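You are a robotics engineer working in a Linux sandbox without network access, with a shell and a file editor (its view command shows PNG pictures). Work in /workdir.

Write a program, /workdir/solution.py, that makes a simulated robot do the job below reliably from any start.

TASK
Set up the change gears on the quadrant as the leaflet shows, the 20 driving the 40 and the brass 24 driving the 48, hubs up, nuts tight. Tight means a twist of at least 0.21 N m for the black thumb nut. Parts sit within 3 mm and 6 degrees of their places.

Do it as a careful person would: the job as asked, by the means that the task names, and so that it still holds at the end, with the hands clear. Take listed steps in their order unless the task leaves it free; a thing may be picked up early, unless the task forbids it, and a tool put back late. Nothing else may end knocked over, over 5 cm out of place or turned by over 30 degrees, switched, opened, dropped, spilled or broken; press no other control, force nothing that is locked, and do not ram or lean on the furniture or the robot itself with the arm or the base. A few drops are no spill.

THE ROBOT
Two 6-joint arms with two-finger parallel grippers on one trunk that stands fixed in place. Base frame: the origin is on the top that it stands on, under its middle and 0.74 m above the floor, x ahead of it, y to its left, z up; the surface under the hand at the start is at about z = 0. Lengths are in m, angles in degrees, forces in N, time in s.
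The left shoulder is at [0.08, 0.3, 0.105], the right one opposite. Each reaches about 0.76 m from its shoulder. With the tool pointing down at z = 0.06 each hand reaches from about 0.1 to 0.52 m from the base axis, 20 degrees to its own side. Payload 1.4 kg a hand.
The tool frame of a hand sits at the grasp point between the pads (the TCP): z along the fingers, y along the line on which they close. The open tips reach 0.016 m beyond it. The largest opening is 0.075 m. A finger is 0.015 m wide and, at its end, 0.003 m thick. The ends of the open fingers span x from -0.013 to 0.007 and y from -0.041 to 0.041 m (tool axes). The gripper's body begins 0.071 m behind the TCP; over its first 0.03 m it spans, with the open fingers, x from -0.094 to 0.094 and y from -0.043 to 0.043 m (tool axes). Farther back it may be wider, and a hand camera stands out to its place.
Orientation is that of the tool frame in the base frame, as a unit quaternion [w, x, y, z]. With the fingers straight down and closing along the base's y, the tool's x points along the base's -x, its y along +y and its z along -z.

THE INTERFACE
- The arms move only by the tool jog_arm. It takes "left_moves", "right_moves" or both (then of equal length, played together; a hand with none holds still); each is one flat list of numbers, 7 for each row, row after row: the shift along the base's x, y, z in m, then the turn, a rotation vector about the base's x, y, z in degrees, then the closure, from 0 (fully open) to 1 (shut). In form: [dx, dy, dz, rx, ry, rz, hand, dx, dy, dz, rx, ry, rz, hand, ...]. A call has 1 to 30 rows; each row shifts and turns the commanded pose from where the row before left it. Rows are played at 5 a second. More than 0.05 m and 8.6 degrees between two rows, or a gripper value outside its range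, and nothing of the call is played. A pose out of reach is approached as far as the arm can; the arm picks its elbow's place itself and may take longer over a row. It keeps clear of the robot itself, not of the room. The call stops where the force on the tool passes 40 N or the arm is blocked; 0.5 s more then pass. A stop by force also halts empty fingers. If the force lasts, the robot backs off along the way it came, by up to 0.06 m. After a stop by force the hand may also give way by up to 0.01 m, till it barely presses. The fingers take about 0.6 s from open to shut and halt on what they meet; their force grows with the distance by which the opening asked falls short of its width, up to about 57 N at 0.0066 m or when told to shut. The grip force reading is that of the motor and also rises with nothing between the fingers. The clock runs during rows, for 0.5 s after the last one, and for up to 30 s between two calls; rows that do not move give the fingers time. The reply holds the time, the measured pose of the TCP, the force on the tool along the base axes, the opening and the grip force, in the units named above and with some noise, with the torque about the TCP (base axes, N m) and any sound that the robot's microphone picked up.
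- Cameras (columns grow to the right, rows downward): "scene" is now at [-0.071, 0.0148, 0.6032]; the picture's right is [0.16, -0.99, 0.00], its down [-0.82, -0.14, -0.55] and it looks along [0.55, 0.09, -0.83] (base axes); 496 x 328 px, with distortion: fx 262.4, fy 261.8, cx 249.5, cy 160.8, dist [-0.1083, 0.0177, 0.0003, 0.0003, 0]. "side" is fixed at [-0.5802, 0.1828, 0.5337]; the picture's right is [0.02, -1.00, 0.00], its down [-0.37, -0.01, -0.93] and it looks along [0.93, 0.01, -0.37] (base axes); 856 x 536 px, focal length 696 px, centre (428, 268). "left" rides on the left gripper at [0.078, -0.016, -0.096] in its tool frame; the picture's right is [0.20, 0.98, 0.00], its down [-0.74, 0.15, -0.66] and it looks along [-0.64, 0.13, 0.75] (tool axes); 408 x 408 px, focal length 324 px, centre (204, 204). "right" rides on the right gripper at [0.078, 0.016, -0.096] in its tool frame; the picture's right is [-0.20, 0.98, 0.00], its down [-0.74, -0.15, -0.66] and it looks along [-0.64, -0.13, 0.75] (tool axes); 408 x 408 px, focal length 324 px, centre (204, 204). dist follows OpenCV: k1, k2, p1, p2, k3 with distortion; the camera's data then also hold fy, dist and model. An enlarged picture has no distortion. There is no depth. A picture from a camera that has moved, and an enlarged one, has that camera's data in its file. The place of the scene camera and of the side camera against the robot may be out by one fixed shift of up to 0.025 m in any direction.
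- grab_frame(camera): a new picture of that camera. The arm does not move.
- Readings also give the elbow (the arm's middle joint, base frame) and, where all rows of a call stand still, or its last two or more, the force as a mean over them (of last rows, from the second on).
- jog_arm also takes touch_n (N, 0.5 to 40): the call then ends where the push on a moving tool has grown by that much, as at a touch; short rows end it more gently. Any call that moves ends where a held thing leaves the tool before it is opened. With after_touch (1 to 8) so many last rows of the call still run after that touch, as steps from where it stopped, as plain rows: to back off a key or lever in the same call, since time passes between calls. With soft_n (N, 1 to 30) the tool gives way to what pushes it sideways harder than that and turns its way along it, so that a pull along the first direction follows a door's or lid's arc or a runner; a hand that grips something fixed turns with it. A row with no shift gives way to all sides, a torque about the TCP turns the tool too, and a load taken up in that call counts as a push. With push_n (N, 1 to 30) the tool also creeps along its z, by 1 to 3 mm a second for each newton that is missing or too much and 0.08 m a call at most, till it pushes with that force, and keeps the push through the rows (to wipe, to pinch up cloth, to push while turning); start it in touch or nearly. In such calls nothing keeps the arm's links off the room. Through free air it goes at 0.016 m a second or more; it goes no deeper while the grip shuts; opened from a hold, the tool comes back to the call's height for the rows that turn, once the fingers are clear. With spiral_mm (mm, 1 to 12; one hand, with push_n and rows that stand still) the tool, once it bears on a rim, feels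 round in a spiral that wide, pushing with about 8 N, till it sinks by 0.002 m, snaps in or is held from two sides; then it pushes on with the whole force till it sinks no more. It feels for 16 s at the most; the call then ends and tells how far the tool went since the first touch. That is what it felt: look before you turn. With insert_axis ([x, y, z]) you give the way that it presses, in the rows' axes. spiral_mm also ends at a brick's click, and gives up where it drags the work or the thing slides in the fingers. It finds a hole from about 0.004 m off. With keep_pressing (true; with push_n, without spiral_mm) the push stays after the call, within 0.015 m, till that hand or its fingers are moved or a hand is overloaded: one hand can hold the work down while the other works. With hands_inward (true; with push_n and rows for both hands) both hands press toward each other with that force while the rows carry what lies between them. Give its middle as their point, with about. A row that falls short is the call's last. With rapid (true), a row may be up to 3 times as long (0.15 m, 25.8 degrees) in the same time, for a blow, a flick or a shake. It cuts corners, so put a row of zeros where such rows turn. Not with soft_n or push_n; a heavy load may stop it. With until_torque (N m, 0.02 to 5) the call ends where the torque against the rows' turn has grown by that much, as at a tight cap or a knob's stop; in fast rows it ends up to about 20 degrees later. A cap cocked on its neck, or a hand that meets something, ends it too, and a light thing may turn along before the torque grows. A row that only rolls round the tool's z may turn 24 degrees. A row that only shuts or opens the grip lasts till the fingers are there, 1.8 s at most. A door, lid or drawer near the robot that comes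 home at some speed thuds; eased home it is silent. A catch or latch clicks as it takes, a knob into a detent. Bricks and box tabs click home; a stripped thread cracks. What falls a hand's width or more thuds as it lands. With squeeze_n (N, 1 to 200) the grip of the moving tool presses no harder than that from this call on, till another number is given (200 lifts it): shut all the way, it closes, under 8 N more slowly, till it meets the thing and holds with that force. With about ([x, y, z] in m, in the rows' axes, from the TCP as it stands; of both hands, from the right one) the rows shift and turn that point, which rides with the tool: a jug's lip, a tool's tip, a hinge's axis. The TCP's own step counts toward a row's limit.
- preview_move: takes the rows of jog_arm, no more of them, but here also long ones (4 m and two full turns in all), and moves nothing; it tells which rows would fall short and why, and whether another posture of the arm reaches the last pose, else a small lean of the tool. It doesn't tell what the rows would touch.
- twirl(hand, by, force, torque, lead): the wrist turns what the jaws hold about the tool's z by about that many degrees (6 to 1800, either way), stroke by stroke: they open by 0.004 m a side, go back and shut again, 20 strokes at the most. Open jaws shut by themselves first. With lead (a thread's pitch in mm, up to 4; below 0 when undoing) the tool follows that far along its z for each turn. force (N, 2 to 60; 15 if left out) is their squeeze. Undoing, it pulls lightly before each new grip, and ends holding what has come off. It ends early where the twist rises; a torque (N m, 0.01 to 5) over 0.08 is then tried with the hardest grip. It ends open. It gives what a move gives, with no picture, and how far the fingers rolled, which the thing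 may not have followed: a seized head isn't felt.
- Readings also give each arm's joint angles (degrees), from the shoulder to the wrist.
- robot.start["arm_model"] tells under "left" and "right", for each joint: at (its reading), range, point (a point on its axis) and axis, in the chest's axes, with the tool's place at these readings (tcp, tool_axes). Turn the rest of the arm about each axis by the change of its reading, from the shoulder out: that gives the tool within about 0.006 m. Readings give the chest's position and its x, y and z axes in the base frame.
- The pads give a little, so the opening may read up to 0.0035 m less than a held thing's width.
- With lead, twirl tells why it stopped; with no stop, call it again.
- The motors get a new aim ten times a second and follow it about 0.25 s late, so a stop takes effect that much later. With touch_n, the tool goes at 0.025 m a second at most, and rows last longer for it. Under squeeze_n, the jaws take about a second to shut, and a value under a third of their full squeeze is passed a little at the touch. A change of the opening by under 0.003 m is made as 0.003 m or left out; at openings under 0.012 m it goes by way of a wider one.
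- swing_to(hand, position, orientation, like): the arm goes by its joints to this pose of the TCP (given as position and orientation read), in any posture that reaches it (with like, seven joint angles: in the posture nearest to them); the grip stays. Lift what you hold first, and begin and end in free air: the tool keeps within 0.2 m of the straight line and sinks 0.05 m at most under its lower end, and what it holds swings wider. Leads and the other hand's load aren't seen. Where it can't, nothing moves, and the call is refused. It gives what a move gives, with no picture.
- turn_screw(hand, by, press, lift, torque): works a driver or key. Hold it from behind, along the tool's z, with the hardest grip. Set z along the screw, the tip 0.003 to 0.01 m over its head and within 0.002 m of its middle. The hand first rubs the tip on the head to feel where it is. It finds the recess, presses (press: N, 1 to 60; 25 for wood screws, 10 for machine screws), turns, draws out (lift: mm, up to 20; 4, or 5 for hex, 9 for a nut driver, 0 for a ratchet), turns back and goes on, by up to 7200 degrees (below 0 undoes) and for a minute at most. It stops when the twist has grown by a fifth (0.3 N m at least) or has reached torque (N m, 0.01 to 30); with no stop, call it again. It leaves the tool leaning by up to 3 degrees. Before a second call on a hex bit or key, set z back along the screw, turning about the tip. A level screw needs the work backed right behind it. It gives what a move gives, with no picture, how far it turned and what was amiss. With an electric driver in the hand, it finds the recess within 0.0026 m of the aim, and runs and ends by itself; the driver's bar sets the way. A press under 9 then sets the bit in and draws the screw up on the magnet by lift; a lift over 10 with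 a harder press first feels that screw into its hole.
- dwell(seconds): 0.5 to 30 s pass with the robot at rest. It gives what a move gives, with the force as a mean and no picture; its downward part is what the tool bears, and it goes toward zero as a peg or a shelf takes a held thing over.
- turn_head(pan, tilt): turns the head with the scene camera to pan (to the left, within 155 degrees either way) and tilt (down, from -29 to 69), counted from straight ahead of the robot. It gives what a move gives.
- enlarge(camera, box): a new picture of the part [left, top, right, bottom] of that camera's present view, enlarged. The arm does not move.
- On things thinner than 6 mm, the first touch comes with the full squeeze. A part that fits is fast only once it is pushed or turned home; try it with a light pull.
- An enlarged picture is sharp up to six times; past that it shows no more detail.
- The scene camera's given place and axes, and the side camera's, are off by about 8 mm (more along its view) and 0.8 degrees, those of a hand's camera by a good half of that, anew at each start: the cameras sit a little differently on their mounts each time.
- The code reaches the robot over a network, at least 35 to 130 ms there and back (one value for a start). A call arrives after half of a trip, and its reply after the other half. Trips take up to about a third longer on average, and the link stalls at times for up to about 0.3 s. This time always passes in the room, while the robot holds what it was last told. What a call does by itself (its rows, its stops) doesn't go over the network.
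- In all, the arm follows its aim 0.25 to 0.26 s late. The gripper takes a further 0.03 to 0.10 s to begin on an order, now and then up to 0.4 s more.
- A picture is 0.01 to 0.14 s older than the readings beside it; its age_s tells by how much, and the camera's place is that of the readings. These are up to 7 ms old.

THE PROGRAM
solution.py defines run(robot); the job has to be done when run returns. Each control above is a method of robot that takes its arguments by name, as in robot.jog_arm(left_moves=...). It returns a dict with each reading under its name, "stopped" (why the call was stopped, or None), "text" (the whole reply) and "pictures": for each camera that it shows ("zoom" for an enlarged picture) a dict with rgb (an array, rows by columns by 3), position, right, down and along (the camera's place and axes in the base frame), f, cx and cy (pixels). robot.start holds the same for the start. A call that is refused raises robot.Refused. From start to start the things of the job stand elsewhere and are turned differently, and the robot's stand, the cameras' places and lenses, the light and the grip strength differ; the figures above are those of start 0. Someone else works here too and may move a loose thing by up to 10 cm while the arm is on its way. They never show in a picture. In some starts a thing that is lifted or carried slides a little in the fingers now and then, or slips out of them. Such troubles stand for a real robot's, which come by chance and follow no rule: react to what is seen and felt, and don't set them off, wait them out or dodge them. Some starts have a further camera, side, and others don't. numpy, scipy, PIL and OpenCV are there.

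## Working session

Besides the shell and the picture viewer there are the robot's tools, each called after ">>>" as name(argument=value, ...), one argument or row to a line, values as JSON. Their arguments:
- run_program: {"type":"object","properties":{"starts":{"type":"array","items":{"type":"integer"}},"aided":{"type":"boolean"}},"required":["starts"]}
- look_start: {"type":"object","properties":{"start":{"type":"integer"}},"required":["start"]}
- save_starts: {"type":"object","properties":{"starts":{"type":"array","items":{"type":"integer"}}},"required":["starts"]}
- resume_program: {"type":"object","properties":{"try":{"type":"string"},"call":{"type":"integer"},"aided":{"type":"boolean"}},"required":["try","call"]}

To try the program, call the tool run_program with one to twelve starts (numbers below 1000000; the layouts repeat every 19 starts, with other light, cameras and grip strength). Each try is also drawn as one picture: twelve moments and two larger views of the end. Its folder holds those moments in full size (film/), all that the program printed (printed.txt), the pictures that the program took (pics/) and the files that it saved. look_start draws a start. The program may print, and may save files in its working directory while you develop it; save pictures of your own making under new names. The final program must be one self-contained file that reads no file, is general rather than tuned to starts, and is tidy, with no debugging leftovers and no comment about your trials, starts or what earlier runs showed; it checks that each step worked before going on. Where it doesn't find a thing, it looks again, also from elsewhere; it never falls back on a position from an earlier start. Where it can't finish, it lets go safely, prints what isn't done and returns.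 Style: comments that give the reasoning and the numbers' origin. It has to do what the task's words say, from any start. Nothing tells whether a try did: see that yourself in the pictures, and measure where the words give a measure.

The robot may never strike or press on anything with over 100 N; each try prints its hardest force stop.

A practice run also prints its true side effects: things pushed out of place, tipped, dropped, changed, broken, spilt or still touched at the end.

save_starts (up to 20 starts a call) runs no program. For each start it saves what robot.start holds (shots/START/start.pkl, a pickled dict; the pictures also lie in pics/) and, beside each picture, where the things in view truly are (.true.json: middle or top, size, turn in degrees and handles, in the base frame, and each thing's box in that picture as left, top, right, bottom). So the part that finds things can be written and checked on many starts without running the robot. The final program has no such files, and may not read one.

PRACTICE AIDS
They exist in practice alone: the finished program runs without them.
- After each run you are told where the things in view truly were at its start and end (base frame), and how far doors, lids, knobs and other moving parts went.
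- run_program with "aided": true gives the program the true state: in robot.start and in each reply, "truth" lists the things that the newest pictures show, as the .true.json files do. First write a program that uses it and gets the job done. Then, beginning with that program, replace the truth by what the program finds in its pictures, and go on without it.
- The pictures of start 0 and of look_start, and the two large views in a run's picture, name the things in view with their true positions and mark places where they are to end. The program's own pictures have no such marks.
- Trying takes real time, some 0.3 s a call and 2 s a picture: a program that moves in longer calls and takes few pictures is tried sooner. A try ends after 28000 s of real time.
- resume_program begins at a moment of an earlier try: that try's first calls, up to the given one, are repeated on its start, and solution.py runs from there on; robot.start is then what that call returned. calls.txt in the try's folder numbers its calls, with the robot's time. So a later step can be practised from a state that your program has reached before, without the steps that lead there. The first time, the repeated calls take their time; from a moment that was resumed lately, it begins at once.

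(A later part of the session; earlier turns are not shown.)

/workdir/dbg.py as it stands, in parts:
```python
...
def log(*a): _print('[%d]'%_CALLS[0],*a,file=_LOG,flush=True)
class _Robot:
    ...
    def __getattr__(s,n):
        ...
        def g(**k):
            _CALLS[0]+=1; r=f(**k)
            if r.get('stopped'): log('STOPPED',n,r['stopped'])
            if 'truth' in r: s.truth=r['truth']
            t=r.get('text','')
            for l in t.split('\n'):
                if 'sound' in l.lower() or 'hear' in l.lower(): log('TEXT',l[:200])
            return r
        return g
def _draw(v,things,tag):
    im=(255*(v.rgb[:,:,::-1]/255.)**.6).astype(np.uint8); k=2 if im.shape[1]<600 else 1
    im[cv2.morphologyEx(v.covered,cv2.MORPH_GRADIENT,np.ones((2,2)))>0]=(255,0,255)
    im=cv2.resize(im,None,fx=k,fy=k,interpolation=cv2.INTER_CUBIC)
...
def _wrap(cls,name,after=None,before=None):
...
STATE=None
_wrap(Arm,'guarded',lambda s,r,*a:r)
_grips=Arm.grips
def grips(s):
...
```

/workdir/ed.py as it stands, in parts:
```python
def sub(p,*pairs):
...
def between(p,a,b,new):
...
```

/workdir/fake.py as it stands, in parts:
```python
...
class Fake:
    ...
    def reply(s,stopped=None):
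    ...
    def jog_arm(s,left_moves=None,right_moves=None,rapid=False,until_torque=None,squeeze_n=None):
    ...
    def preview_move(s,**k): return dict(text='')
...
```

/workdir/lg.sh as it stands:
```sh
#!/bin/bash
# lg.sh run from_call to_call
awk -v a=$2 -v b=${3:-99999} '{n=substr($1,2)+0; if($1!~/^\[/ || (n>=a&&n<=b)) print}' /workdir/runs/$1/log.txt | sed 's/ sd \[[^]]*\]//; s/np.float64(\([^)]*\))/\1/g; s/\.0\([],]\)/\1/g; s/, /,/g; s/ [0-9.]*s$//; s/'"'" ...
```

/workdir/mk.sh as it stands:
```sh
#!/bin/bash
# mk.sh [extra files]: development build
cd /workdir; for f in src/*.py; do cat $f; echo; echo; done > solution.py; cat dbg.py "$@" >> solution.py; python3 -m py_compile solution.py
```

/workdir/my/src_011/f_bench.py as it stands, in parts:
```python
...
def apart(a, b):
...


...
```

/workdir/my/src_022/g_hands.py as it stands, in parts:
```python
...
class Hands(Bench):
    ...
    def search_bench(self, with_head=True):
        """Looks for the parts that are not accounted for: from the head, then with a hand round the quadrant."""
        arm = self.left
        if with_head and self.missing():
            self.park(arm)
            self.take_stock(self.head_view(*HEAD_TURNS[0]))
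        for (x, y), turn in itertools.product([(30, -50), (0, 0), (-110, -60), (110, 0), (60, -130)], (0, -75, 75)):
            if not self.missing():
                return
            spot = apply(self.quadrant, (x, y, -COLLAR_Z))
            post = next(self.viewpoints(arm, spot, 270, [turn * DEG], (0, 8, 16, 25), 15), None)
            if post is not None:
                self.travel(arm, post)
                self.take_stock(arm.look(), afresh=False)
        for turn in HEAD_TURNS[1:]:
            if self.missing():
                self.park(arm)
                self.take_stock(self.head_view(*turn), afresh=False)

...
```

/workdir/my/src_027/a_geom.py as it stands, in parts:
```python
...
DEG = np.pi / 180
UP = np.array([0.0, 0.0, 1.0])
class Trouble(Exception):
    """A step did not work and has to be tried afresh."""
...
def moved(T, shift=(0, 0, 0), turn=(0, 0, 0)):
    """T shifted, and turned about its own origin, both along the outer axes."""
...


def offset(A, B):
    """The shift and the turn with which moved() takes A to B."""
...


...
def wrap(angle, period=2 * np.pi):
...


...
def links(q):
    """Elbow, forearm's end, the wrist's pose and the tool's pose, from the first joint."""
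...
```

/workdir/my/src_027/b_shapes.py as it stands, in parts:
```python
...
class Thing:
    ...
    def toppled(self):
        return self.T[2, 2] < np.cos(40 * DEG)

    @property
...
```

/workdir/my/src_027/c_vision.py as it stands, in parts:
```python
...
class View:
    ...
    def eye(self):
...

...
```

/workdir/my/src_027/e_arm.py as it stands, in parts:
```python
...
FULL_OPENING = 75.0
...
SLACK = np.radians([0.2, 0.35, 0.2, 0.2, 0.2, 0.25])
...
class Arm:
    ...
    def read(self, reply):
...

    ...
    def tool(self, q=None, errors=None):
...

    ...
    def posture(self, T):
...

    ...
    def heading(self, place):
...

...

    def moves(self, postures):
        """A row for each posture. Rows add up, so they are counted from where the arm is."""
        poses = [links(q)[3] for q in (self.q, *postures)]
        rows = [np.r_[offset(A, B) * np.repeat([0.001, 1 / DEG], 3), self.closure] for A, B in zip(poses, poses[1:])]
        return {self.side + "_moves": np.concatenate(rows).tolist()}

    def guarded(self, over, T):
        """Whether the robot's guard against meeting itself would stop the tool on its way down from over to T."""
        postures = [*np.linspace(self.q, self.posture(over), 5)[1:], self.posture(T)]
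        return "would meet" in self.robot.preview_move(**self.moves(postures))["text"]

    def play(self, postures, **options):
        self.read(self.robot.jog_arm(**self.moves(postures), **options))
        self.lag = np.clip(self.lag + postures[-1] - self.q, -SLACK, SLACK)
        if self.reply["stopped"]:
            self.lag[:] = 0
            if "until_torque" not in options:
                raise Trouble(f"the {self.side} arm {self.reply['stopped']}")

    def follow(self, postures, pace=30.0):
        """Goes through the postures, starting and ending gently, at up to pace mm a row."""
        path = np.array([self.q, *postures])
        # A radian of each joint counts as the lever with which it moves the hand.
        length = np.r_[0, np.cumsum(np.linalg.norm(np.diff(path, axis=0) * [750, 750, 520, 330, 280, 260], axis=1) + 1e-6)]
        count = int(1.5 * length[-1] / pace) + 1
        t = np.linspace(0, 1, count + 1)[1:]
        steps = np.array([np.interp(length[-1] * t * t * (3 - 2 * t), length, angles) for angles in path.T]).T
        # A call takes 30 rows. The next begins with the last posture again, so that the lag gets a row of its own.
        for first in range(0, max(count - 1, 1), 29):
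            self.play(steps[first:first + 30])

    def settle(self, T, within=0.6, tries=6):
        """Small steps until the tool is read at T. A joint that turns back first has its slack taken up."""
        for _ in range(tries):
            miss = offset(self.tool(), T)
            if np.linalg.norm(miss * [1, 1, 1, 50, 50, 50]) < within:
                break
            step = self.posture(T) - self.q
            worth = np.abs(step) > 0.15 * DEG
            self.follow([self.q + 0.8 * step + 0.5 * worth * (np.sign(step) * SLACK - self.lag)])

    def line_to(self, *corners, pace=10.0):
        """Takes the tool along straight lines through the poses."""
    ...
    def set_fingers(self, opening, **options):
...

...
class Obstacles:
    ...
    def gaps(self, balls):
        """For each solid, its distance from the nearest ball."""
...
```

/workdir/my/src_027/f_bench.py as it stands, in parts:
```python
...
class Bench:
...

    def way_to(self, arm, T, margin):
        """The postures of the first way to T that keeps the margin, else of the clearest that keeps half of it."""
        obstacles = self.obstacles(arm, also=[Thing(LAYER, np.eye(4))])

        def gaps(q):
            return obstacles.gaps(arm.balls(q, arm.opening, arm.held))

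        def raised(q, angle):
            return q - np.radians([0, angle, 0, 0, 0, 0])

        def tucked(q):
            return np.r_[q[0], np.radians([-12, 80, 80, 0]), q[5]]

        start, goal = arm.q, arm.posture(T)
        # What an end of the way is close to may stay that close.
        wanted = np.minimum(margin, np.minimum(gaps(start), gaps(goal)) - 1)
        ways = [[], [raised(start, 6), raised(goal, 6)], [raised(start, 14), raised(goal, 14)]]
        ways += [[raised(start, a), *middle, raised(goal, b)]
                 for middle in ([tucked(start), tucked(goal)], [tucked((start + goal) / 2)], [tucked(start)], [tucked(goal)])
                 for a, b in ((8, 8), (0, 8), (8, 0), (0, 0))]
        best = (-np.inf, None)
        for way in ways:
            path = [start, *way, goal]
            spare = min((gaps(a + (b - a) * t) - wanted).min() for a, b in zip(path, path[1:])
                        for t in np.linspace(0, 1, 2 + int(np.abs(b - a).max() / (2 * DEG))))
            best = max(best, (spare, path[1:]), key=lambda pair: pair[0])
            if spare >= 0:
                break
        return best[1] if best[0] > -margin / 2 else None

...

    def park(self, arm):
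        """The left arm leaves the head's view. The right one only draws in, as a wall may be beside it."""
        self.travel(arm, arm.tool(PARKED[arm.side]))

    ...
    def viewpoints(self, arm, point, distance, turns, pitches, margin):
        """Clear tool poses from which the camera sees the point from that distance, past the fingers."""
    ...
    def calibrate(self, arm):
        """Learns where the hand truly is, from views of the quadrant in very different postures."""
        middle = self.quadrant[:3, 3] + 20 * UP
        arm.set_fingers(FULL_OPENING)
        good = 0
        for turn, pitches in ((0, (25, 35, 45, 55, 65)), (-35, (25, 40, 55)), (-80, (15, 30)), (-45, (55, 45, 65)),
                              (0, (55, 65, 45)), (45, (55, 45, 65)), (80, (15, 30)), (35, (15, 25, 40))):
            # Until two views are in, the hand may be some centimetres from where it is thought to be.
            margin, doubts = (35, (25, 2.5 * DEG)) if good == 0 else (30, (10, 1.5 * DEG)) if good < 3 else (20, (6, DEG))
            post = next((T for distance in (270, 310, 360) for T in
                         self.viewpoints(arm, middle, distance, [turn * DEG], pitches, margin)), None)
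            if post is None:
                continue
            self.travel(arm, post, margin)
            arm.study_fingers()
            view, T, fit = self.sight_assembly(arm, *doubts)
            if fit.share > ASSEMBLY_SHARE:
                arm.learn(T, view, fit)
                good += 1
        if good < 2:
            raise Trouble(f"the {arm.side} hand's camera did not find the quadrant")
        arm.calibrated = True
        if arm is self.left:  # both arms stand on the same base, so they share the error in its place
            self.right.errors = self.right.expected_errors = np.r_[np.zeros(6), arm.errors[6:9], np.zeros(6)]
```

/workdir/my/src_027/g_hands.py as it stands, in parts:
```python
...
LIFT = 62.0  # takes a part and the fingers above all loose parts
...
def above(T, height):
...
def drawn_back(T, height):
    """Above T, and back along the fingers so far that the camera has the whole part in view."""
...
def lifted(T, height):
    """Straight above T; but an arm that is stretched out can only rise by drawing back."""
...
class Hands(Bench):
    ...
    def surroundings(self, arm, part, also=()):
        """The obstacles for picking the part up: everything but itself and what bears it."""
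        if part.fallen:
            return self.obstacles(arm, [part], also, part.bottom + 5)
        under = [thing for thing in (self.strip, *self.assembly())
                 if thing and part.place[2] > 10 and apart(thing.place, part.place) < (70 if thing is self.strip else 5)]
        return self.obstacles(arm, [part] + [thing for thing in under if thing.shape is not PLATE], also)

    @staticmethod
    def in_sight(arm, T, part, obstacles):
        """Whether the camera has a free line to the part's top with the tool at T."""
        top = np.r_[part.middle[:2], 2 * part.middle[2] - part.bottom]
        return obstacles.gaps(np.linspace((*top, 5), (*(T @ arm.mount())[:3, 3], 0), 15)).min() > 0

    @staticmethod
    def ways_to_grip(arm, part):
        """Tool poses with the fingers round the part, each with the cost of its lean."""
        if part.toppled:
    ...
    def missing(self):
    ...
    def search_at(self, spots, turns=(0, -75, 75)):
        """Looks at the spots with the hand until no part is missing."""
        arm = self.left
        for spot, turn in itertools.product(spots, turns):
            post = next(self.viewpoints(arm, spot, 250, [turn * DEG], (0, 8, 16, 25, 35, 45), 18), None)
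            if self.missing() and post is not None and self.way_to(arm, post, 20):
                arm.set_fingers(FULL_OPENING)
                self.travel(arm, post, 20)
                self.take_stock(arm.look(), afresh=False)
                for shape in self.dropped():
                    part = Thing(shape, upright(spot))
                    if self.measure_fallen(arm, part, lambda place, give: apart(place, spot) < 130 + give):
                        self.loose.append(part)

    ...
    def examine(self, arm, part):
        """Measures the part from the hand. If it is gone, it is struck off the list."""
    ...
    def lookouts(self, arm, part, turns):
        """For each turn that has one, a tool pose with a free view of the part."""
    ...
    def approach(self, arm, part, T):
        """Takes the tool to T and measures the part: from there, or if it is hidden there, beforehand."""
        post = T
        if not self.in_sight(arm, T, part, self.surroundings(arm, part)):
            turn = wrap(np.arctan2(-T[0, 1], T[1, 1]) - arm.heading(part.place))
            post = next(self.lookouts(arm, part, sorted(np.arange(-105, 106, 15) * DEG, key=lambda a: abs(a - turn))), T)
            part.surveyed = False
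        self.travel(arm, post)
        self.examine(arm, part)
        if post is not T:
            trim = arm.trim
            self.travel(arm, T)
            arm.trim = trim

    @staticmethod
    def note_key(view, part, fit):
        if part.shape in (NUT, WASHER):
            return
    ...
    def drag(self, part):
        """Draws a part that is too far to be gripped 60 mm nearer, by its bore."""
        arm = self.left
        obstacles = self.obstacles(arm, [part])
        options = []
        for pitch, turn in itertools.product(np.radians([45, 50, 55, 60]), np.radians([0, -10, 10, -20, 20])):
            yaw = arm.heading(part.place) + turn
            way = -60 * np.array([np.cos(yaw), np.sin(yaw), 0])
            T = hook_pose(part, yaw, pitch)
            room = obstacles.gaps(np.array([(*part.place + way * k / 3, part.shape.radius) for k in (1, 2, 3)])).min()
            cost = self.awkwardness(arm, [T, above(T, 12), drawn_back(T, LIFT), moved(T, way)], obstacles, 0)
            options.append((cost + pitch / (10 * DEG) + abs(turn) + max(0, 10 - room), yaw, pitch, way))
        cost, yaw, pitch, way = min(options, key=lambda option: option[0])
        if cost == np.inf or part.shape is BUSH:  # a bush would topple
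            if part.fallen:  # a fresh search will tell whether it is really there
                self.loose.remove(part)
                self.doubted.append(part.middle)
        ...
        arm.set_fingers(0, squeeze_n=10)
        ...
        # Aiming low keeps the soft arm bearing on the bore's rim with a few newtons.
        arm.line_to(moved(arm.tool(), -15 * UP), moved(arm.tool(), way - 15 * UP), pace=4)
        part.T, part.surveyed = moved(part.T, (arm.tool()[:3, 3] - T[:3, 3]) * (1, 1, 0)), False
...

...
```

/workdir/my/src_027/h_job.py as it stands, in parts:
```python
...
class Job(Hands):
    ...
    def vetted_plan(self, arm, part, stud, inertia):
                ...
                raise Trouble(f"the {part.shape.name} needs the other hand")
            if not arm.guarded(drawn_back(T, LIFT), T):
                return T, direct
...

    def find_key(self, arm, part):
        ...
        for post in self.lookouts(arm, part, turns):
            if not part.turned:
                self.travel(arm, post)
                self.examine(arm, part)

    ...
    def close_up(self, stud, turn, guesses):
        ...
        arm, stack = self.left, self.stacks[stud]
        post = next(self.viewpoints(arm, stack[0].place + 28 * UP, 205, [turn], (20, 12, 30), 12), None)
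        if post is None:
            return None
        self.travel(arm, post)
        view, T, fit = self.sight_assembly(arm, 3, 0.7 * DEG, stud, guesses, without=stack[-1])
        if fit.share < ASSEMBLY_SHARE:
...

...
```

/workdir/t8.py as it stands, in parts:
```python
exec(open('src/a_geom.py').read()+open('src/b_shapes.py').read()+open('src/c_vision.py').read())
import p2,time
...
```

```bash
cd /workdir; cat ed.py; cat > p3.py <<'E'
from ed import *
between('src/e_arm.py','    def moves(self, postures):','    def settle(', '''    def moves(self, postures):
        """The rows to the postures, 30 to a call. Rows add up, so they are counted from where the arm is."""
        poses = [links(q)[3] for q in (self.q, *postures)]
        rows = [np.r_[offset(A, B) * np.repeat([0.001, 1 / DEG], 3), self.closure] for A, B in zip(poses, poses[1:])]
        return [{self.side + "_moves": np.concatenate(rows[k:k + 30]).tolist()} for k in range(0, len(rows), 30)]

    def guarded(self, way):
        """Whether the robot's guard against meeting itself would stop the arm on its way through the postures."""
        steps = np.vstack([np.linspace(a, b, 30 // len(way) + 1)[1:] for a, b in zip((self.q, *way), way)])
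        return "would meet" in self.robot.preview_move(**self.moves(steps)[0])["text"]

    def play(self, postures, **options):
        for k, moves in enumerate(self.moves(postures)):
            # Rows that follow a call which has fallen short would lead astray.
            if k and np.linalg.norm(offset(self.tool(), self.tool(postures[30 * k - 1])) * np.repeat([1, 250], 3)) > 50:
                raise Trouble(f"the {self.side} arm fell short of its way")
            self.read(self.robot.jog_arm(**moves, **options))
            if self.reply["stopped"]:
                self.lag[:] = 0
                if "until_torque" in options:
                    return
                raise Trouble(f"the {self.side} arm {self.reply['stopped']}")
        self.lag = np.clip(self.lag + postures[-1] - self.q, -SLACK, SLACK)

    def follow(self, postures, pace=30.0):
        """Goes through the postures, starting and ending gently, at up to pace mm a row."""
        path = np.array([self.q, *postures])
        # A radian of each joint counts as the lever with which it moves the hand.
        steps = np.linalg.norm(np.diff(path, axis=0) * [750, 750, 520, 330, 280, 260], axis=1)
        length = np.r_[0, np.cumsum(steps + 1e-6)]
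        t = np.linspace(0, 1, int(1.5 * length[-1] / pace) + 2)[1:]
        self.play(np.array([np.interp(length[-1] * t * t * (3 - 2 * t), length, angles) for angles in path.T]).T)

''')
between('src/f_bench.py','        best = (-np.inf, None)\n        for way in ways','    def park(', '''        narrow = []
        for way in ways:
            path = [start, *way, goal]
            spare = min((gaps(a + (b - a) * t) - wanted).min() for a, b in zip(path, path[1:])
                        for t in np.linspace(0, 1, 2 + int(np.abs(b - a).max() / (2 * DEG))))
            if spare >= 0:
                yield path[1:]
            elif spare > -margin / 2:
                narrow.append((spare, path[1:]))
        yield from (way for _, way in sorted(narrow, key=lambda pair: -pair[0]))

    def reach(self, arm, T, margin=14.0):
        """Takes the tool to T if there is a way. Returns whether there was."""
        if apart(T[:3, 3], arm.tool()[:3, 3]) > 130:
            arm.trim = np.eye(4)
        for way in self.ways_to(arm, T, margin):
            if not arm.guarded(way):
                arm.follow(way)
                return True
        return False

    def travel(self, arm, T):
        if not self.reach(arm, T):
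            raise Trouble(f"the {arm.side} arm has no clear way")

''')
sub('src/f_bench.py','''    def way_to(self, arm, T, margin):
        """The postures of the first way to T that keeps the margin, else of the clearest that keeps half of it."""''','''    def ways_to(self, arm, T, margin):
        """The postures of ways to T: first those that keep the margin, then those that keep half of it."""''')
sub('src/f_bench.py','''            post = next((T for distance in (270, 310, 360) for T in
                         self.viewpoints(arm, middle, distance, [turn * DEG], pitches, margin)), None)
            if post is None:
                continue
            self.travel(arm, post, margin)
''','''            if not any(self.reach(arm, post, margin) for distance in (270, 310, 360)
                       for post in self.viewpoints(arm, middle, distance, [turn * DEG], pitches, margin)):
                continue
''')
sub('src/g_hands.py','''            post = next(self.viewpoints(arm, spot, 250, [turn * DEG], (0, 8, 16, 25, 35, 45), 18), None)
            if self.missing() and post is not None and self.way_to(arm, post, 20):
                arm.set_fingers(FULL_OPENING)
                self.travel(arm, post, 20)
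''','''            if not self.missing():
                return
            arm.set_fingers(FULL_OPENING)
            posts = self.viewpoints(arm, spot, 250, [turn * DEG], (0, 8, 16, 25, 35, 45), 18)
            if any(self.reach(arm, post, 20) for post in itertools.islice(posts, 2)):
''')
between('src/g_hands.py','        post = T\n        if not self.in_sight','    @staticmethod\n    def note_key','''        if not self.in_sight(arm, T, part, self.surroundings(arm, part)):
            turn = wrap(np.arctan2(-T[0, 1], T[1, 1]) - arm.heading(part.place))
            turns = sorted(np.arange(-105, 106, 15) * DEG, key=lambda other: abs(other - turn))
            part.surveyed = False
            if any(self.reach(arm, post) for post in self.lookouts(arm, part, turns)):
                self.examine(arm, part)
                trim = arm.trim
                self.travel(arm, T)
                arm.trim = trim
                return
        self.travel(arm, T)
        self.examine(arm, part)

''')
sub('src/g_hands.py','''        arm.line_to(moved(arm.tool(), -15 * UP), moved(arm.tool(), way - 15 * UP), pace=4)''','''        arm.line_to(above(arm.tool(), -20), moved(arm.tool(), way - 20 * UP), pace=4)''')
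sub('src/h_job.py','''            if not arm.guarded(drawn_back(T, LIFT), T):''','''            if not arm.guarded([arm.posture(P) for P in (drawn_back(T, LIFT), T, lifted(T, LIFT))]):''')
sub('src/h_job.py','''            if not part.turned:
                self.travel(arm, post)
                self.examine(arm, part)''','''            if not part.turned and self.reach(arm, post):
                self.examine(arm, part)''')
sub('src/h_job.py','''        post = next(self.viewpoints(arm, stack[0].place + 28 * UP, 205, [turn], (20, 12, 30), 12), None)
        if post is None:
            return None
        self.travel(arm, post)
''','''        posts = self.viewpoints(arm, stack[0].place + 28 * UP, 205, [turn], (20, 12, 30), 12)
        if not any(self.reach(arm, post) for post in posts):
            return None
''')
sub('src/b_shapes.py','''        return self.T[2, 2] < np.cos(40 * DEG)
''','''        """Whether it has to be gripped from the side. A large gear is taken by its hub even when it leans far."""
        return self.T[2, 2] < np.cos((75 if self.shape.radius > 30 else 40) * DEG)
''')
sub('dbg.py',"_wrap(Arm,'guarded',lambda s,r,*a:r)\n","")
sub('dbg.py',"""            t=r.get('text','')
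""","""            t=r.get('text','')
            if n=='preview_move':
                _PV[0]+=1; _PV[1]+=_time.time()-t0
                if 'short' in t or 'meet' in t or _PV[0]%50==1: log('PREVIEW',_PV[0],round(_PV[1]),t[:300].replace('\\n',' '))
            elif n=='jog_arm' and ('short' in t or 'meet' in t or 'reach' in t): log('SHORT',[l[:200] for l in t.split('\\n') if 'short' in l or 'meet' in l or 'reach' in l])
""")
sub('dbg.py',"_CALLS[0]+=1; r=f(**k)","_CALLS[0]+=1; t0=_time.time(); r=f(**k)")
sub('dbg.py',"_N=[0];","_PV=[0,0]; _N=[0];")
E
python3 p3.py; grep -n 'travel(.*,.*,.*)' src/*.py | grep -v 'def ' | head -20; grep -n toppled src/*.py; ./mk.sh
```

```text
def sub(p,*pairs):
    s=open(p).read()
    for a,b in pairs:
        assert s.count(a)==1,(p,a,s.count(a))
        s=s.replace(a,b)
    open(p,'w').write(s)
def between(p,a,b,new):
    s=open(p).read(); i=s.index(a); j=s.index(b,i) if b else len(s)
    open(p,'w').write(s[:i]+new+s[j:])
src/f_bench.py:216:            self.travel(arm, post, margin)
src/g_hands.py:167:                self.travel(arm, post, 20)
src/g_hands.py:351:        self.travel(arm, drawn_back(hook_pose(part, yaw, pitch), LIFT))
src/g_hands.py:402:        self.travel(arm, above(spot @ inv(held.T), LIFT))
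src/h_job.py:310:        self.travel(arm, lifted(grasps[0][1], LIFT))
src/h_job.py:369:        self.travel(arm, above(tool_at(yaws[0]), 22))
src/b_shapes.py:177:    def toppled(self):
src/b_shapes.py:182:        return self.shape.waist[0] if self.toppled else self.shape.width
src/g_hands.py:20:    """For a toppled part: its waist 5 mm behind the tips, if that keeps them above what it lies on."""
src/g_hands.py:103:        if part.toppled:
src/g_hands.py:370:            room = crowd.gaps(np.array([[*spot, shape.radius + 20 * rest.toppled]])).min()
src/g_hands.py:380:                if rest.toppled:  # with its top towards the arm, it can be stood up next time
src/g_hands.py:420:        part.T = above(part.T, -part.bottom) if part.toppled else upright(part.place * (1, 1, 0), yaw_of(part.T))Traceback (most recent call last):
  File "/workdir/p3.py", line 62, in <module>
    sub('src/f_bench.py','''    def way_to(self, arm, T, margin):
    ~~~^^^^^^^^^^^^^^^^^^^^^^^^^^^^^^^^^^^^^^^^^^^^^^^^^^^^^^^^^^
            """The postures of the first way to T that keeps the margin, else of the clearest that keeps half of it."""''','''    def ways_to(self, arm, T, margin):
            ^^^^^^^^^^^^^^^^^^^^^^^^^^^^^^^^^^^^^^^^^^^^^^^^^^^^^^^^^^^^^^^^^^^^^^^^^^^^^^^^^^^^^^^^^^^^^^^^^^^^^^^^^^^^^^^^^^^^^^^^^^^^^^^^^^^^^^^^^^^^^^^^^^^^^^^^
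            """The postures of ways to T: first those that keep the margin, then those that keep half of it."""''')
            ^^^^^^^^^^^^^^^^^^^^^^^^^^^^^^^^^^^^^^^^^^^^^^^^^^^^^^^^^^^^^^^^^^^^^^^^^^^^^^^^^^^^^^^^^^^^^^^^^^^^^^^
  File "/workdir/ed.py", line 3, in sub
    for a,b in pairs:
        ^^^
ValueError: too many values to unpack (expected 2)
```

```bash
cd /workdir; python3 - <<'E'
s=open('p3.py').read()
i=s.index("sub('src/f_bench.py','''    def way_to")
open('p3.py','w').write("import ed\nfrom ed import between\ndef sub(p,a,b): ed.sub(p,(a,b))\n"+s[i:])
E
python3 p3.py; grep -n 'way_to' src/*.py dbg.py exp1[01].py; ./mk.sh; sed -n '2p;15p' my/firsts.txt | ./fk.sh 0.015 3; python3 t38.py | head -1
```

```text
022_start154 done 15 t 2456 calls 1102 relays 8 right 1 drags 1 limits 0 drops 3 troubles 3
020_start136 done 15 t 2591 calls 1164 relays 8 right 2 drags 0 limits 0 drops 4 troubles 4
40-tooth gear [ 69. -52.   2.] axis [ 0.58 -0.42  0.7 ] q axis [ 0.29 -0.66  0.7 ] heading -13.426903755563751 az -35.74482526309646 5
```

```bash
cd /workdir; cat rs.sh; ./rs.sh 027_start219 572
```

```text
#!/bin/bash
# rs.sh run call exp.py : development build that resumes from a checkpoint
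cd /workdir; ./mk.sh $3; echo "STATE='$(cat runs/$1/state_$(printf %04d $2).b64)'" >> solution.py
```

>>> resume_program(
  try="027_start219",
  call=572,
)

```text
start 219: the program ran to its end; ended at 3033 s after 948 calls; force stops 0; side effects: none; picture: runs/028_start219/film.png
truly, at the start (base frame, m): keyed bush middle [0.54, 0.357, 0.022], turned -145.0 degrees; gear washer middle [0.289, -0.026, 0.023], turned -148.0 degrees; keyed bush middle [0.333, 0.297, 0.022], turned -54.0 degrees; gear washer middle [0.248, -0.051, 0.023], turned -148.0 degrees; keyed bush middle [0.626, 0.245, 0.022], turned 66.0 degrees; gear washer middle [0.208, -0.077, 0.023], turned -148.0 degrees; twenty tooth gear middle [0.275, 0.396, 0.01], turned -99.0 degrees; forty tooth gear middle [0.697, 0.443, 0.01], turned 5.0 degrees; twenty-four tooth gear middle [0.411, 0.437, 0.01], turned -133.0 degrees; forty-eight tooth gear middle [0.456, 0.055, 0.01], turned -56.0 degrees; red gear spacer middle [0.289, -0.216, 0.01], turned -13.0 degrees; red gear spacer middle [0.376, -0.086, 0.01], turned -40.0 degrees; black thumb nut middle [0.228, 0.044, 0.009], turned 96.0 degrees; black thumb nut middle [0.104, -0.152, 0.009], turned 165.0 degrees; black thumb nut middle [0.136, -0.056, 0.009], turned 140.0 degrees; peg strip middle [0.248, -0.051, 0.012], turned -148.0 degrees
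truly, at the end (base frame, m): keyed bush middle [0.403, 0.198, 0.056], turned 157.0 degrees; gear washer middle [0.456, 0.228, 0.081], turned -148.0 degrees; keyed bush middle [0.455, 0.228, 0.056], turned -176.0 degrees; gear washer middle [0.403, 0.199, 0.081], turned -13.0 degrees; keyed bush middle [0.363, 0.137, 0.056], turned -144.0 degrees; gear washer middle [0.364, 0.138, 0.081], turned -102.0 degrees; twenty tooth gear middle [0.455, 0.228, 0.048], turned -177.0 degrees; forty tooth gear middle [0.403, 0.199, 0.048], turned 155.0 degrees; twenty-four tooth gear middle [0.403, 0.198, 0.068], turned 156.0 degrees; forty-eight tooth gear middle [0.364, 0.138, 0.068], turned -146.0 degrees; red gear spacer middle [0.456, 0.228, 0.068], turned -176.0 degrees; red gear spacer middle [0.363, 0.137, 0.048], turned -143.0 degrees; black thumb nut middle [0.455, 0.228, 0.093], turned -138.0 degrees; black thumb nut middle [0.364, 0.137, 0.093], turned -39.0 degrees; black thumb nut middle [0.403, 0.198, 0.093], turned -78.0 degrees; peg strip middle [0.248, -0.051, 0.012], turned -148.0 degrees
Trouble: the right arm stopped in row 14 (right hand): the held thing left the tool; the commanded pose is now the measured one
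Trouble: the left arm stopped in row 10 (left hand): the held thing left the tool; the commanded pose is now the measured one
```

```bash
cd /workdir; grep -E 'PREVIEW|SHORT' runs/028_start219/log.txt | cut -c1-330 | head -30; W=170 ./lg.sh 028_start219 572 680 | grep -v ' v[0-9]' | grep -v ' key '| grep -v take_stock | head -24
```

```text
[574] PREVIEW 1 0 every row is in reach
[1015] PREVIEW 51 27 every row is in reach
[1379] PREVIEW 74 34 left hand would fall short: row 20 (row 20: the arm would meet the robot's body; short by 0.006 m and 0.0 degrees; another posture of the arm reaches the last pose)
[572] ===== 40-tooth gear B t 1139.4
[574] PREVIEW 1 0 every row is in reach
[578] inspect -> (B,0.3,[160])
[578] plan -> (40-tooth gear,[488.7,197.6,30],-5,False,left,direct,False,q,[-17,43,61,67,0,14],pitch,5,lean,50)
[584] measure_fallen -> (True,40-tooth gear,[495,192,37],tilt,46,bottom,0,True,true,[])
[584] examine -> (trim,[0,0,-1.6])
[584] plan -> (40-tooth gear,[488.8,196.2,30.1],6,False,left,direct,False,q,[-19,42,62,65,-6,7],pitch,10,lean,50)
[598] SLID 40-tooth gear [0.3,0.2,0.4,3.5,0.5,2.8]
[598] take -> (opening,30.2,held,[15.6,0.2,22.1],tilt,50.5)
[598] relay (left,40-tooth gear)
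[603] SLID 40-tooth gear [-0.3,-0.1,0.5,3.9,-1,3.6]
[617] press_down -> (depth 57.0 left 12.3,[300.2,470.5,3.1],[-0.8,0.9,-3.3])
[619] put_down -> ([300.2,470.5,0],91,tilt,0,np.False_)
[619] plan -> (40-tooth gear,[300.2,470.5,0],91,False,left,direct,True,q,[38,8,118,42,2,1],pitch,8,lean,8)
[625] examine -> (trim,[0,0,-2.3])
[625] plan -> (40-tooth gear,[300.5,469.9,0],-134,True,left,direct,True,q,[38,7,118,43,2,1],pitch,8,lean,8)
[636] take -> (opening,30.6,held,[2.4,0.2,25.9],tilt,7.9)
[636] mount (40-tooth gear,B)
[641] take_aim -> ([-0.4,1.1,-1.3,0.4,0,-0],q,[-16,17,81,70,5,12])
[651] press_down -> (depth 32.1 left -0.5,[408.1,203.1,51],[0.1,-0.9,-4.3])
[659] press_down -> (depth 11.4 left 0.7,[408.2,203.9,38.7],[-0.9,1.8,-0.9])
[661] mount -> done
[666] inspect -> (B,0.2,[157,155.6])
[666] ===== spacer A t 1332.3
```

```bash
cd /workdir; cp -r src my/src_028; cat src/c_vision.py
```

```text
# ---------------------------------------------------------------------------
# Pictures
# ---------------------------------------------------------------------------

# Materials by log(red / green) and log(blue / green), counted from the green cloth of the same
# picture, which takes out the camera's colour cast. "warm" is wood, copper and brass.
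MATERIALS = [("cloth", 0.03, 0.01), ("grey", 0.19, 0.15), ("grey", 0.25, 0.25),
             ("olive", 0.2, -0.08), ("olive", 0.16, -0.25), ("red", 0.95, -0.05), ("red", 0.68, 0.12),
             ("warm", 0.47, -0.15), ("warm", 0.62, -0.4), ("warm", 0.4, -0.6)]
DIRECTIONS = 12  # bins for the direction of an edge


class View:
    """A picture, and the pose T of its camera: x to the right, y down, z along the view."""

    def __init__(self, picture, T):
        self.rgb, self.f, self.T = picture["rgb"], picture["f"], T
        self.centre = np.array([picture["cx"], picture["cy"]]) - 0.5
        self.size = np.array(self.rgb.shape[1::-1])
        self.covered = np.zeros(self.rgb.shape[:2], np.uint8)
        # The square root gives edges in shadow as much weight as bright ones.
        self.root = np.sqrt(self.rgb.astype(np.float32) + 4)
        self.others = ()  # things that may hide what is being fitted
        self.cache = {}

    @property
    def eye(self):
        return self.T[:3, 3]

    def pixels(self, points):
        X = apply(inv(self.T), points)
        return self.centre + self.f * X[..., :2] / np.maximum(X[..., 2:], 1)

    def ground(self, pixels, z):
        """The points at height z that the pixels show."""
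        rays = np.insert((np.asarray(pixels) - self.centre) / self.f, 2, 1, -1) @ self.T[:3, :3].T
        return self.eye + rays * (z - self.eye[2]) / np.minimum(rays[..., 2:], -0.01)

    def mm_per_pixel(self, point):
        return max(apply(inv(self.T), point)[2], 30) / self.f

    def project(self, edges):
        """Pixels of edge points, and the directions across the edge there."""
        u = self.pixels(edges[:, :3])
        along = self.pixels(edges[:, :3] + 0.01 * edges[:, 3:]) - u
        return u, along[:, ::-1] * [1, -1] / (np.linalg.norm(along, axis=1, keepdims=True) + 1e-12)

    def paint(self, image, hulls, corner=(0, 0), value=1):
        for points in hulls:
            points = points[apply(inv(self.T), points)[:, 2] > 15]
            if len(points) > 2:
                hull = cv2.convexHull(np.round(8 * (self.pixels(points) - corner)).astype(np.int32))
                cv2.fillConvexPoly(image, hull, value, shift=3)
        return image

    def cover(self, hulls):
        """Marks what stands in the way, with a rim of four pixels."""
        self.covered |= cv2.dilate(self.paint(np.zeros_like(self.covered), hulls), np.ones((9, 9)))

    def shows(self, pixels):
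        x, y = np.clip(np.round(pixels), 0, self.size - 1).astype(int).T
        return ((pixels > 3) & (pixels < self.size - 4)).all(1) & (self.covered[y, x] == 0)

    def slopes(self, blur, scale=1.0):
        """Gradients of the three colours along x and y, in units of the picture's own grain."""
        if (blur, scale) not in self.cache:
            image = cv2.resize(self.root, None, fx=scale, fy=scale, interpolation=cv2.INTER_AREA)
            image = cv2.GaussianBlur(image, (0, 0), blur)
            g = np.dstack([cv2.Sobel(image, cv2.CV_32F, *order, ksize=1) / 2 for order in ((1, 0), (0, 1))])
            grain = np.percentile(np.linalg.norm(g[::3, ::3], axis=2), 35)
            self.cache[blur, scale] = g / max(grain, 0.02)
        return self.cache[blur, scale]

    def across(self, pixels, normals, steps, blur=0.8):
        """Edge strength along the normals, averaged over three pixels of the edge's length."""
        g, total = self.slopes(blur), 0
        for k in (-1.5, 0, 1.5):
            start = pixels + k * normals[:, ::-1] * [-1, 1]
            at = (start[:, None] + normals[:, None] * steps[:, None]).astype(np.float32)
            for i in (0, 1):
                part = np.ascontiguousarray(g[..., 3 * i:3 * i + 3])
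                total = total + cv2.remap(part, at, None, cv2.INTER_LINEAR) * normals[:, i, None, None]
        return np.linalg.norm(total, axis=2) / 3

    def edge_maps(self, scale):
        """For each direction, 0 to 1: how clearly an edge across it passes each pixel."""
        if scale not in self.cache:
            g = self.slopes(0.9, scale)
            G = [np.linalg.norm(g[..., :3] * np.float32(np.cos(a)) + g[..., 3:] * np.float32(np.sin(a)), axis=2)
                 for a in np.arange(DIRECTIONS) * np.pi / DIRECTIONS]
            G = [np.maximum(G[k] - G[k - DIRECTIONS // 2], 0) for k in range(DIRECTIONS)]
            self.cache[scale] = np.array([cv2.GaussianBlur(e / (e + 3), (0, 0), 0.7) for e in G])
        return self.cache[scale]

    def chroma(self):
        L = np.log(cv2.GaussianBlur(self.rgb.astype(np.float32), (0, 0), 1.2) + 3)
        return L[..., [0, 2]] - L[..., 1:2]

    def material(self, name):
        """Where the picture shows that material. An eighth of the picture has to be cloth."""
        if "material" not in self.cache:
            chroma = self.chroma()
            lit = chroma[self.rgb[..., 1] > 25]
            chroma -= np.median(lit[lit[:, 0] <= np.percentile(lit[:, 0], 20)], 0) if len(lit) else 0
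            self.cache["material"] = np.argmin([((chroma - np.float32(m[1:])) ** 2).sum(2) for m in MATERIALS], 0)
        return np.array([m[0] == name for m in MATERIALS], np.uint8)[self.cache["material"]]


def slider(view, scale, reach):
    """A function that tells how well the scaled picture bears out some edges, at each shift by up to reach."""
    maps, side = np.pad(view.edge_maps(scale), ((0, 0), (reach + 1,) * 2, (reach + 1,) * 2)), 2 * reach + 1

    def slide(edges):
        u, n = view.project(edges)
        seen = view.shows(u)
        bins = np.round(np.arctan2(n[seen, 1], n[seen, 0]) / np.pi * DIRECTIONS).astype(int) % DIRECTIONS
        corners = np.round((u[seen] + 0.5) * scale - 0.5).astype(int) + 1
        return sum(maps[k, y:y + side, x:x + side] for k, (x, y) in zip(bins, corners)) / (seen.sum() + 10)

    return slide


def search(view, guesses, pivot, spread, grain):
    """Tries each guess (a set of edges) at every shift in the picture, in steps of grain mm.

    Returns the index of the best guess and its shift in the world.
    """
    mm = view.mm_per_pixel(pivot)
    scale = min(1.0, 2 ** (round(2 * np.log2(mm / grain)) / 2))
    reach = int(2.5 * spread * scale / mm) + 2
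    slide = slider(view, scale, reach)
    steps = np.arange(-reach, reach + 1) * mm / scale
    penalty = 0.01 * (steps ** 2 + steps[:, None] ** 2) / (spread + grain) ** 2
    best = (-1.0, 0, np.zeros(3))
    for index, edges in enumerate(guesses):
        score = slide(edges) - penalty
        if score.max() > best[0]:
            y, x = np.unravel_index(score.argmax(), score.shape)
            best = (score.max(), index, view.T[:3, :2] @ steps[[x, y]])
    return best[1:]


class Fit:
    """Moves things, as one body, onto the edges in a picture.

    expected is where the body's frame T should be, and sigma its doubt (shift, then turn).
    The result is T, its covariance, and the share of the edges that the picture bears out.
    """

    def __init__(self, view, things, T, expected, sigma):
        local = [(thing, inv(T) @ thing.T) for thing in things]
        mm = view.mm_per_pixel(T[:3, 3])
        # Blur and chamfers leave the apparent size in doubt by about 0.15 mm, and with it the range.
        # A seventh unknown, a false shift along the line of sight, takes that up.
        size = np.std(visible_edges(things, view.eye)[:, :3], 0).max() * 1.4
        sight = (T[:3, 3] - view.eye) * 0.15 / size
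        prior = np.diag(1 / np.r_[sigma, 1.0] ** 2)
        x = np.r_[offset(expected, T), 0.0]
        H, self.share = prior, 0.0
        for window in (1.0, 0.8, 0.6, 0.45, 0.3, 0.3, 0.3):
            seeming = moved(expected, x[:3] + x[6] * sight, x[3:6])
            edges = visible_edges([Thing(t.shape, seeming @ L, t.turned) for t, L in local], view.eye, view.others)
            u, n = view.project(edges)
            seen = view.shows(u)
            if seen.sum() < 20:
                break
            P, u, n = edges[seen, :3], u[seen], n[seen]
            reach = max(window / mm, 1.5 + 1.5 * window)
            miss, weight = nearest_edges(view, u, n, reach)
            weight /= (1 + (miss / (0.35 * reach)) ** 2) ** 2
            normal = np.stack([((view.pixels(P + 0.01 * e) - u) * n).sum(1) / 0.01 for e in np.eye(3)], 1)
            J = np.c_[normal, np.cross(P - seeming[:3, 3], normal), normal @ sight]
            # Neighbouring points err together, so four of them count as one measurement.
            Jw = J * (weight / 4 / (0.3 ** 2 + (0.05 / mm) ** 2))[:, None]
            H = Jw.T @ J + prior
            x += np.linalg.solve(H, Jw.T @ miss - prior @ x)
            self.share = weight.mean()
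        self.T, self.covariance = moved(expected, x[:3], x[3:6]), np.linalg.inv(H)[:6, :6]
        self.seeming = moved(self.T, x[6] * sight)


def nearest_edges(view, pixels, normals, reach):
    """How far along its normal each pixel is from an edge, and how clear that edge is, 0 to 1."""
    steps = np.arange(-np.ceil(reach) - 1, np.ceil(reach) + 1.1, 0.5)
    g = view.across(pixels, normals, steps)
    peaks = g[:, 1:-1] * ((g[:, 1:-1] >= g[:, 2:]) & (g[:, 1:-1] > g[:, :-2]))
    i = (np.minimum(peaks, 10) * np.exp(-(steps[1:-1] / reach) ** 2)).argmax(1)
    k = np.arange(len(pixels))
    a, b, c = g[k, i], g[k, i + 1], g[k, i + 2]
    between = np.clip(0.25 * (a - c) / np.minimum(a - 2 * b + c, -1e-6), -0.5, 0.5)
    return steps[i + 1] + between, np.clip((peaks[k, i] - 1) / 3, 0, 1)


def locate(view, things, T, sigma, turns=(0.0,)):
    """Searches for a body whose frame is about T, at each of the turns about its axis, and fits it."""
    def body(frame):
        return [Thing(thing.shape, frame @ inv(T) @ thing.T, thing.turned) for thing in things]

    def outline(frame):
        edges = visible_edges(body(frame), view.eye, view.others)
        return place_edges(inv(frame), edges[::len(edges) // 400 + 1])

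    sight = T[:3, 3] - view.eye
    points = visible_edges(things, view.eye)[:, :3]
    size = np.linalg.norm(points - points.mean(0), axis=1).max()
    # Shifts across the view are all tried. Range and turns are tried in steps that halve each round.
    spread = max(sigma[:3])
    steps = 1.2 * np.array([np.linalg.norm(sight * sigma[:3]) / (sight @ sight), *sigma[3:]])
    frames = [T @ upright((0, 0, 0), turn) for turn in turns]
    expected = None
    while expected is None or size * steps.max() > 0.4:
        grain = max(0.3, spread / 15, size * steps.max() / 2.5)
        grid = list(itertools.product(*[(0, -step, step) if size * step > 0.8 * grain else (0,) for step in steps]))
        trials = [(moved(frame, sight * d, turn), edges) for frame, edges in zip(frames, map(outline, frames))
                  for d, *turn in grid]
        index, shift = search(view, [place_edges(*trial) for trial in trials], T[:3, 3], spread, grain)
        expected = frames[index // len(grid)] if expected is None else expected
        frames, spread, steps = [moved(trials[index][0], shift)], max(spread / 3, 1), steps * 0.6
    return Fit(view, body(frames[0]), frames[0], expected, sigma)


def locate_part(view, part, sigma, others=()):
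    """Fits a part among others that stay put. A gear's teeth only tell its yaw to within a tooth."""
    teeth = part.shape.teeth
    turns = np.arange(-3, 3) * np.pi / 3 / teeth if teeth and not part.turned else (0.0,)
    view.others = others
    return locate(view, [Thing(part.shape, part.T, bool(teeth))], part.T, np.array(sigma), turns)


def edge_strength(view, edges):
    """0 to 1 for each edge point; not a number where the picture does not show it."""
    if not len(edges):
        return np.empty(0)
    u, n = view.project(edges)
    g = view.across(u, n, np.array([-1.0, 0, 1]) * max(0.7, 0.15 / view.mm_per_pixel(edges[0, :3]))).max(1)
    return np.where(view.shows(u), g / (g + 4), np.nan)


def key_scores(view, thing, others, yaws):
    """For each yaw, 0 to 1: how well the picture shows the thing's key or keyway there."""
    mm = view.mm_per_pixel(thing.place)
    plain, across = view.project(visible_edges([Thing(thing.shape, thing.T), *others], view.eye))
    tree = cKDTree(plain)
    frames = [spun(thing.T, yaw) for yaw in yaws]
    marks = KEY if thing.shape is BUSH else KEYWAY
    edges = np.vstack([place_edges(T, marks) for T in frames])
    strength = edge_strength(view, edges)
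    for other in (thing, *others):
        strength[other.hides(edges[:, :3], view.eye)] = np.nan
    # An edge that runs along one of the round edges would be there without the key, too.
    u, n = view.project(edges)
    distance, k = tree.query(u)
    strength[(distance * mm < 1.2) & (np.abs(((u - plain[k]) * across[k]).sum(1)) * mm < 0.5)
             & (np.abs((n * across[k]).sum(1)) > 0.9)] = np.nan
    strength = strength.reshape(len(yaws), -1)
    scores = np.nansum(strength, 1) / (np.isfinite(strength).sum(1) + 0.25 * len(marks))
    if thing.shape is BUSH:
        return scores
    # The notch also differs in colour from the face round it. Closing wipes out a printed number's strokes.
    notch = [(x, y, 20) for x in (10.4, 11.1, 11.8) for y in (-2, -1, 0, 1, 2)]
    u = view.pixels(np.array([apply(T, notch) for T in frames])).astype(np.float32)
    wiped = cv2.morphologyEx(cv2.GaussianBlur(view.root, (0, 0), 0.7), cv2.MORPH_CLOSE, np.ones((int(1 / mm) + 1,) * 2))
    colours = cv2.remap(wiped, u, None, cv2.INTER_LINEAR)
    contrast = np.median(np.linalg.norm(colours - np.median(colours, (0, 1)), axis=2), 1)
    return scores * np.sqrt(ndimage.maximum_filter1d(contrast, len(yaws) // 15 | 1, mode="wrap") / contrast.max())


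def key_yaw(view, thing, others=(), roughly=False):
    """The direction of the key or keyway, if the picture leaves no doubt. A gear's lies under a tooth."""
    yaws = yaw_of(thing.T) + np.linspace(0, 2 * np.pi, thing.shape.teeth or 240, endpoint=False)
    scores = key_scores(view, thing, others, yaws)
    best = yaws[scores.argmax()]
    rival = scores[np.abs(wrap(yaws - best)) > 25 * DEG].max()
    if thing.shape is BUSH:
        # A bare wall scores up to 0.34. From the side, a key's direction only shows to about 20 degrees.
        aside = abs(wrap(best - np.arctan2(*(view.eye - thing.place)[1::-1])))
        if roughly and aside < 95 * DEG and scores.max() > 0.41:
            return best
        if aside > 75 * DEG or scores.max() < 0.35:
            return None
    return best if scores.max() > max(0.15, 1.35 * rival) else None
```

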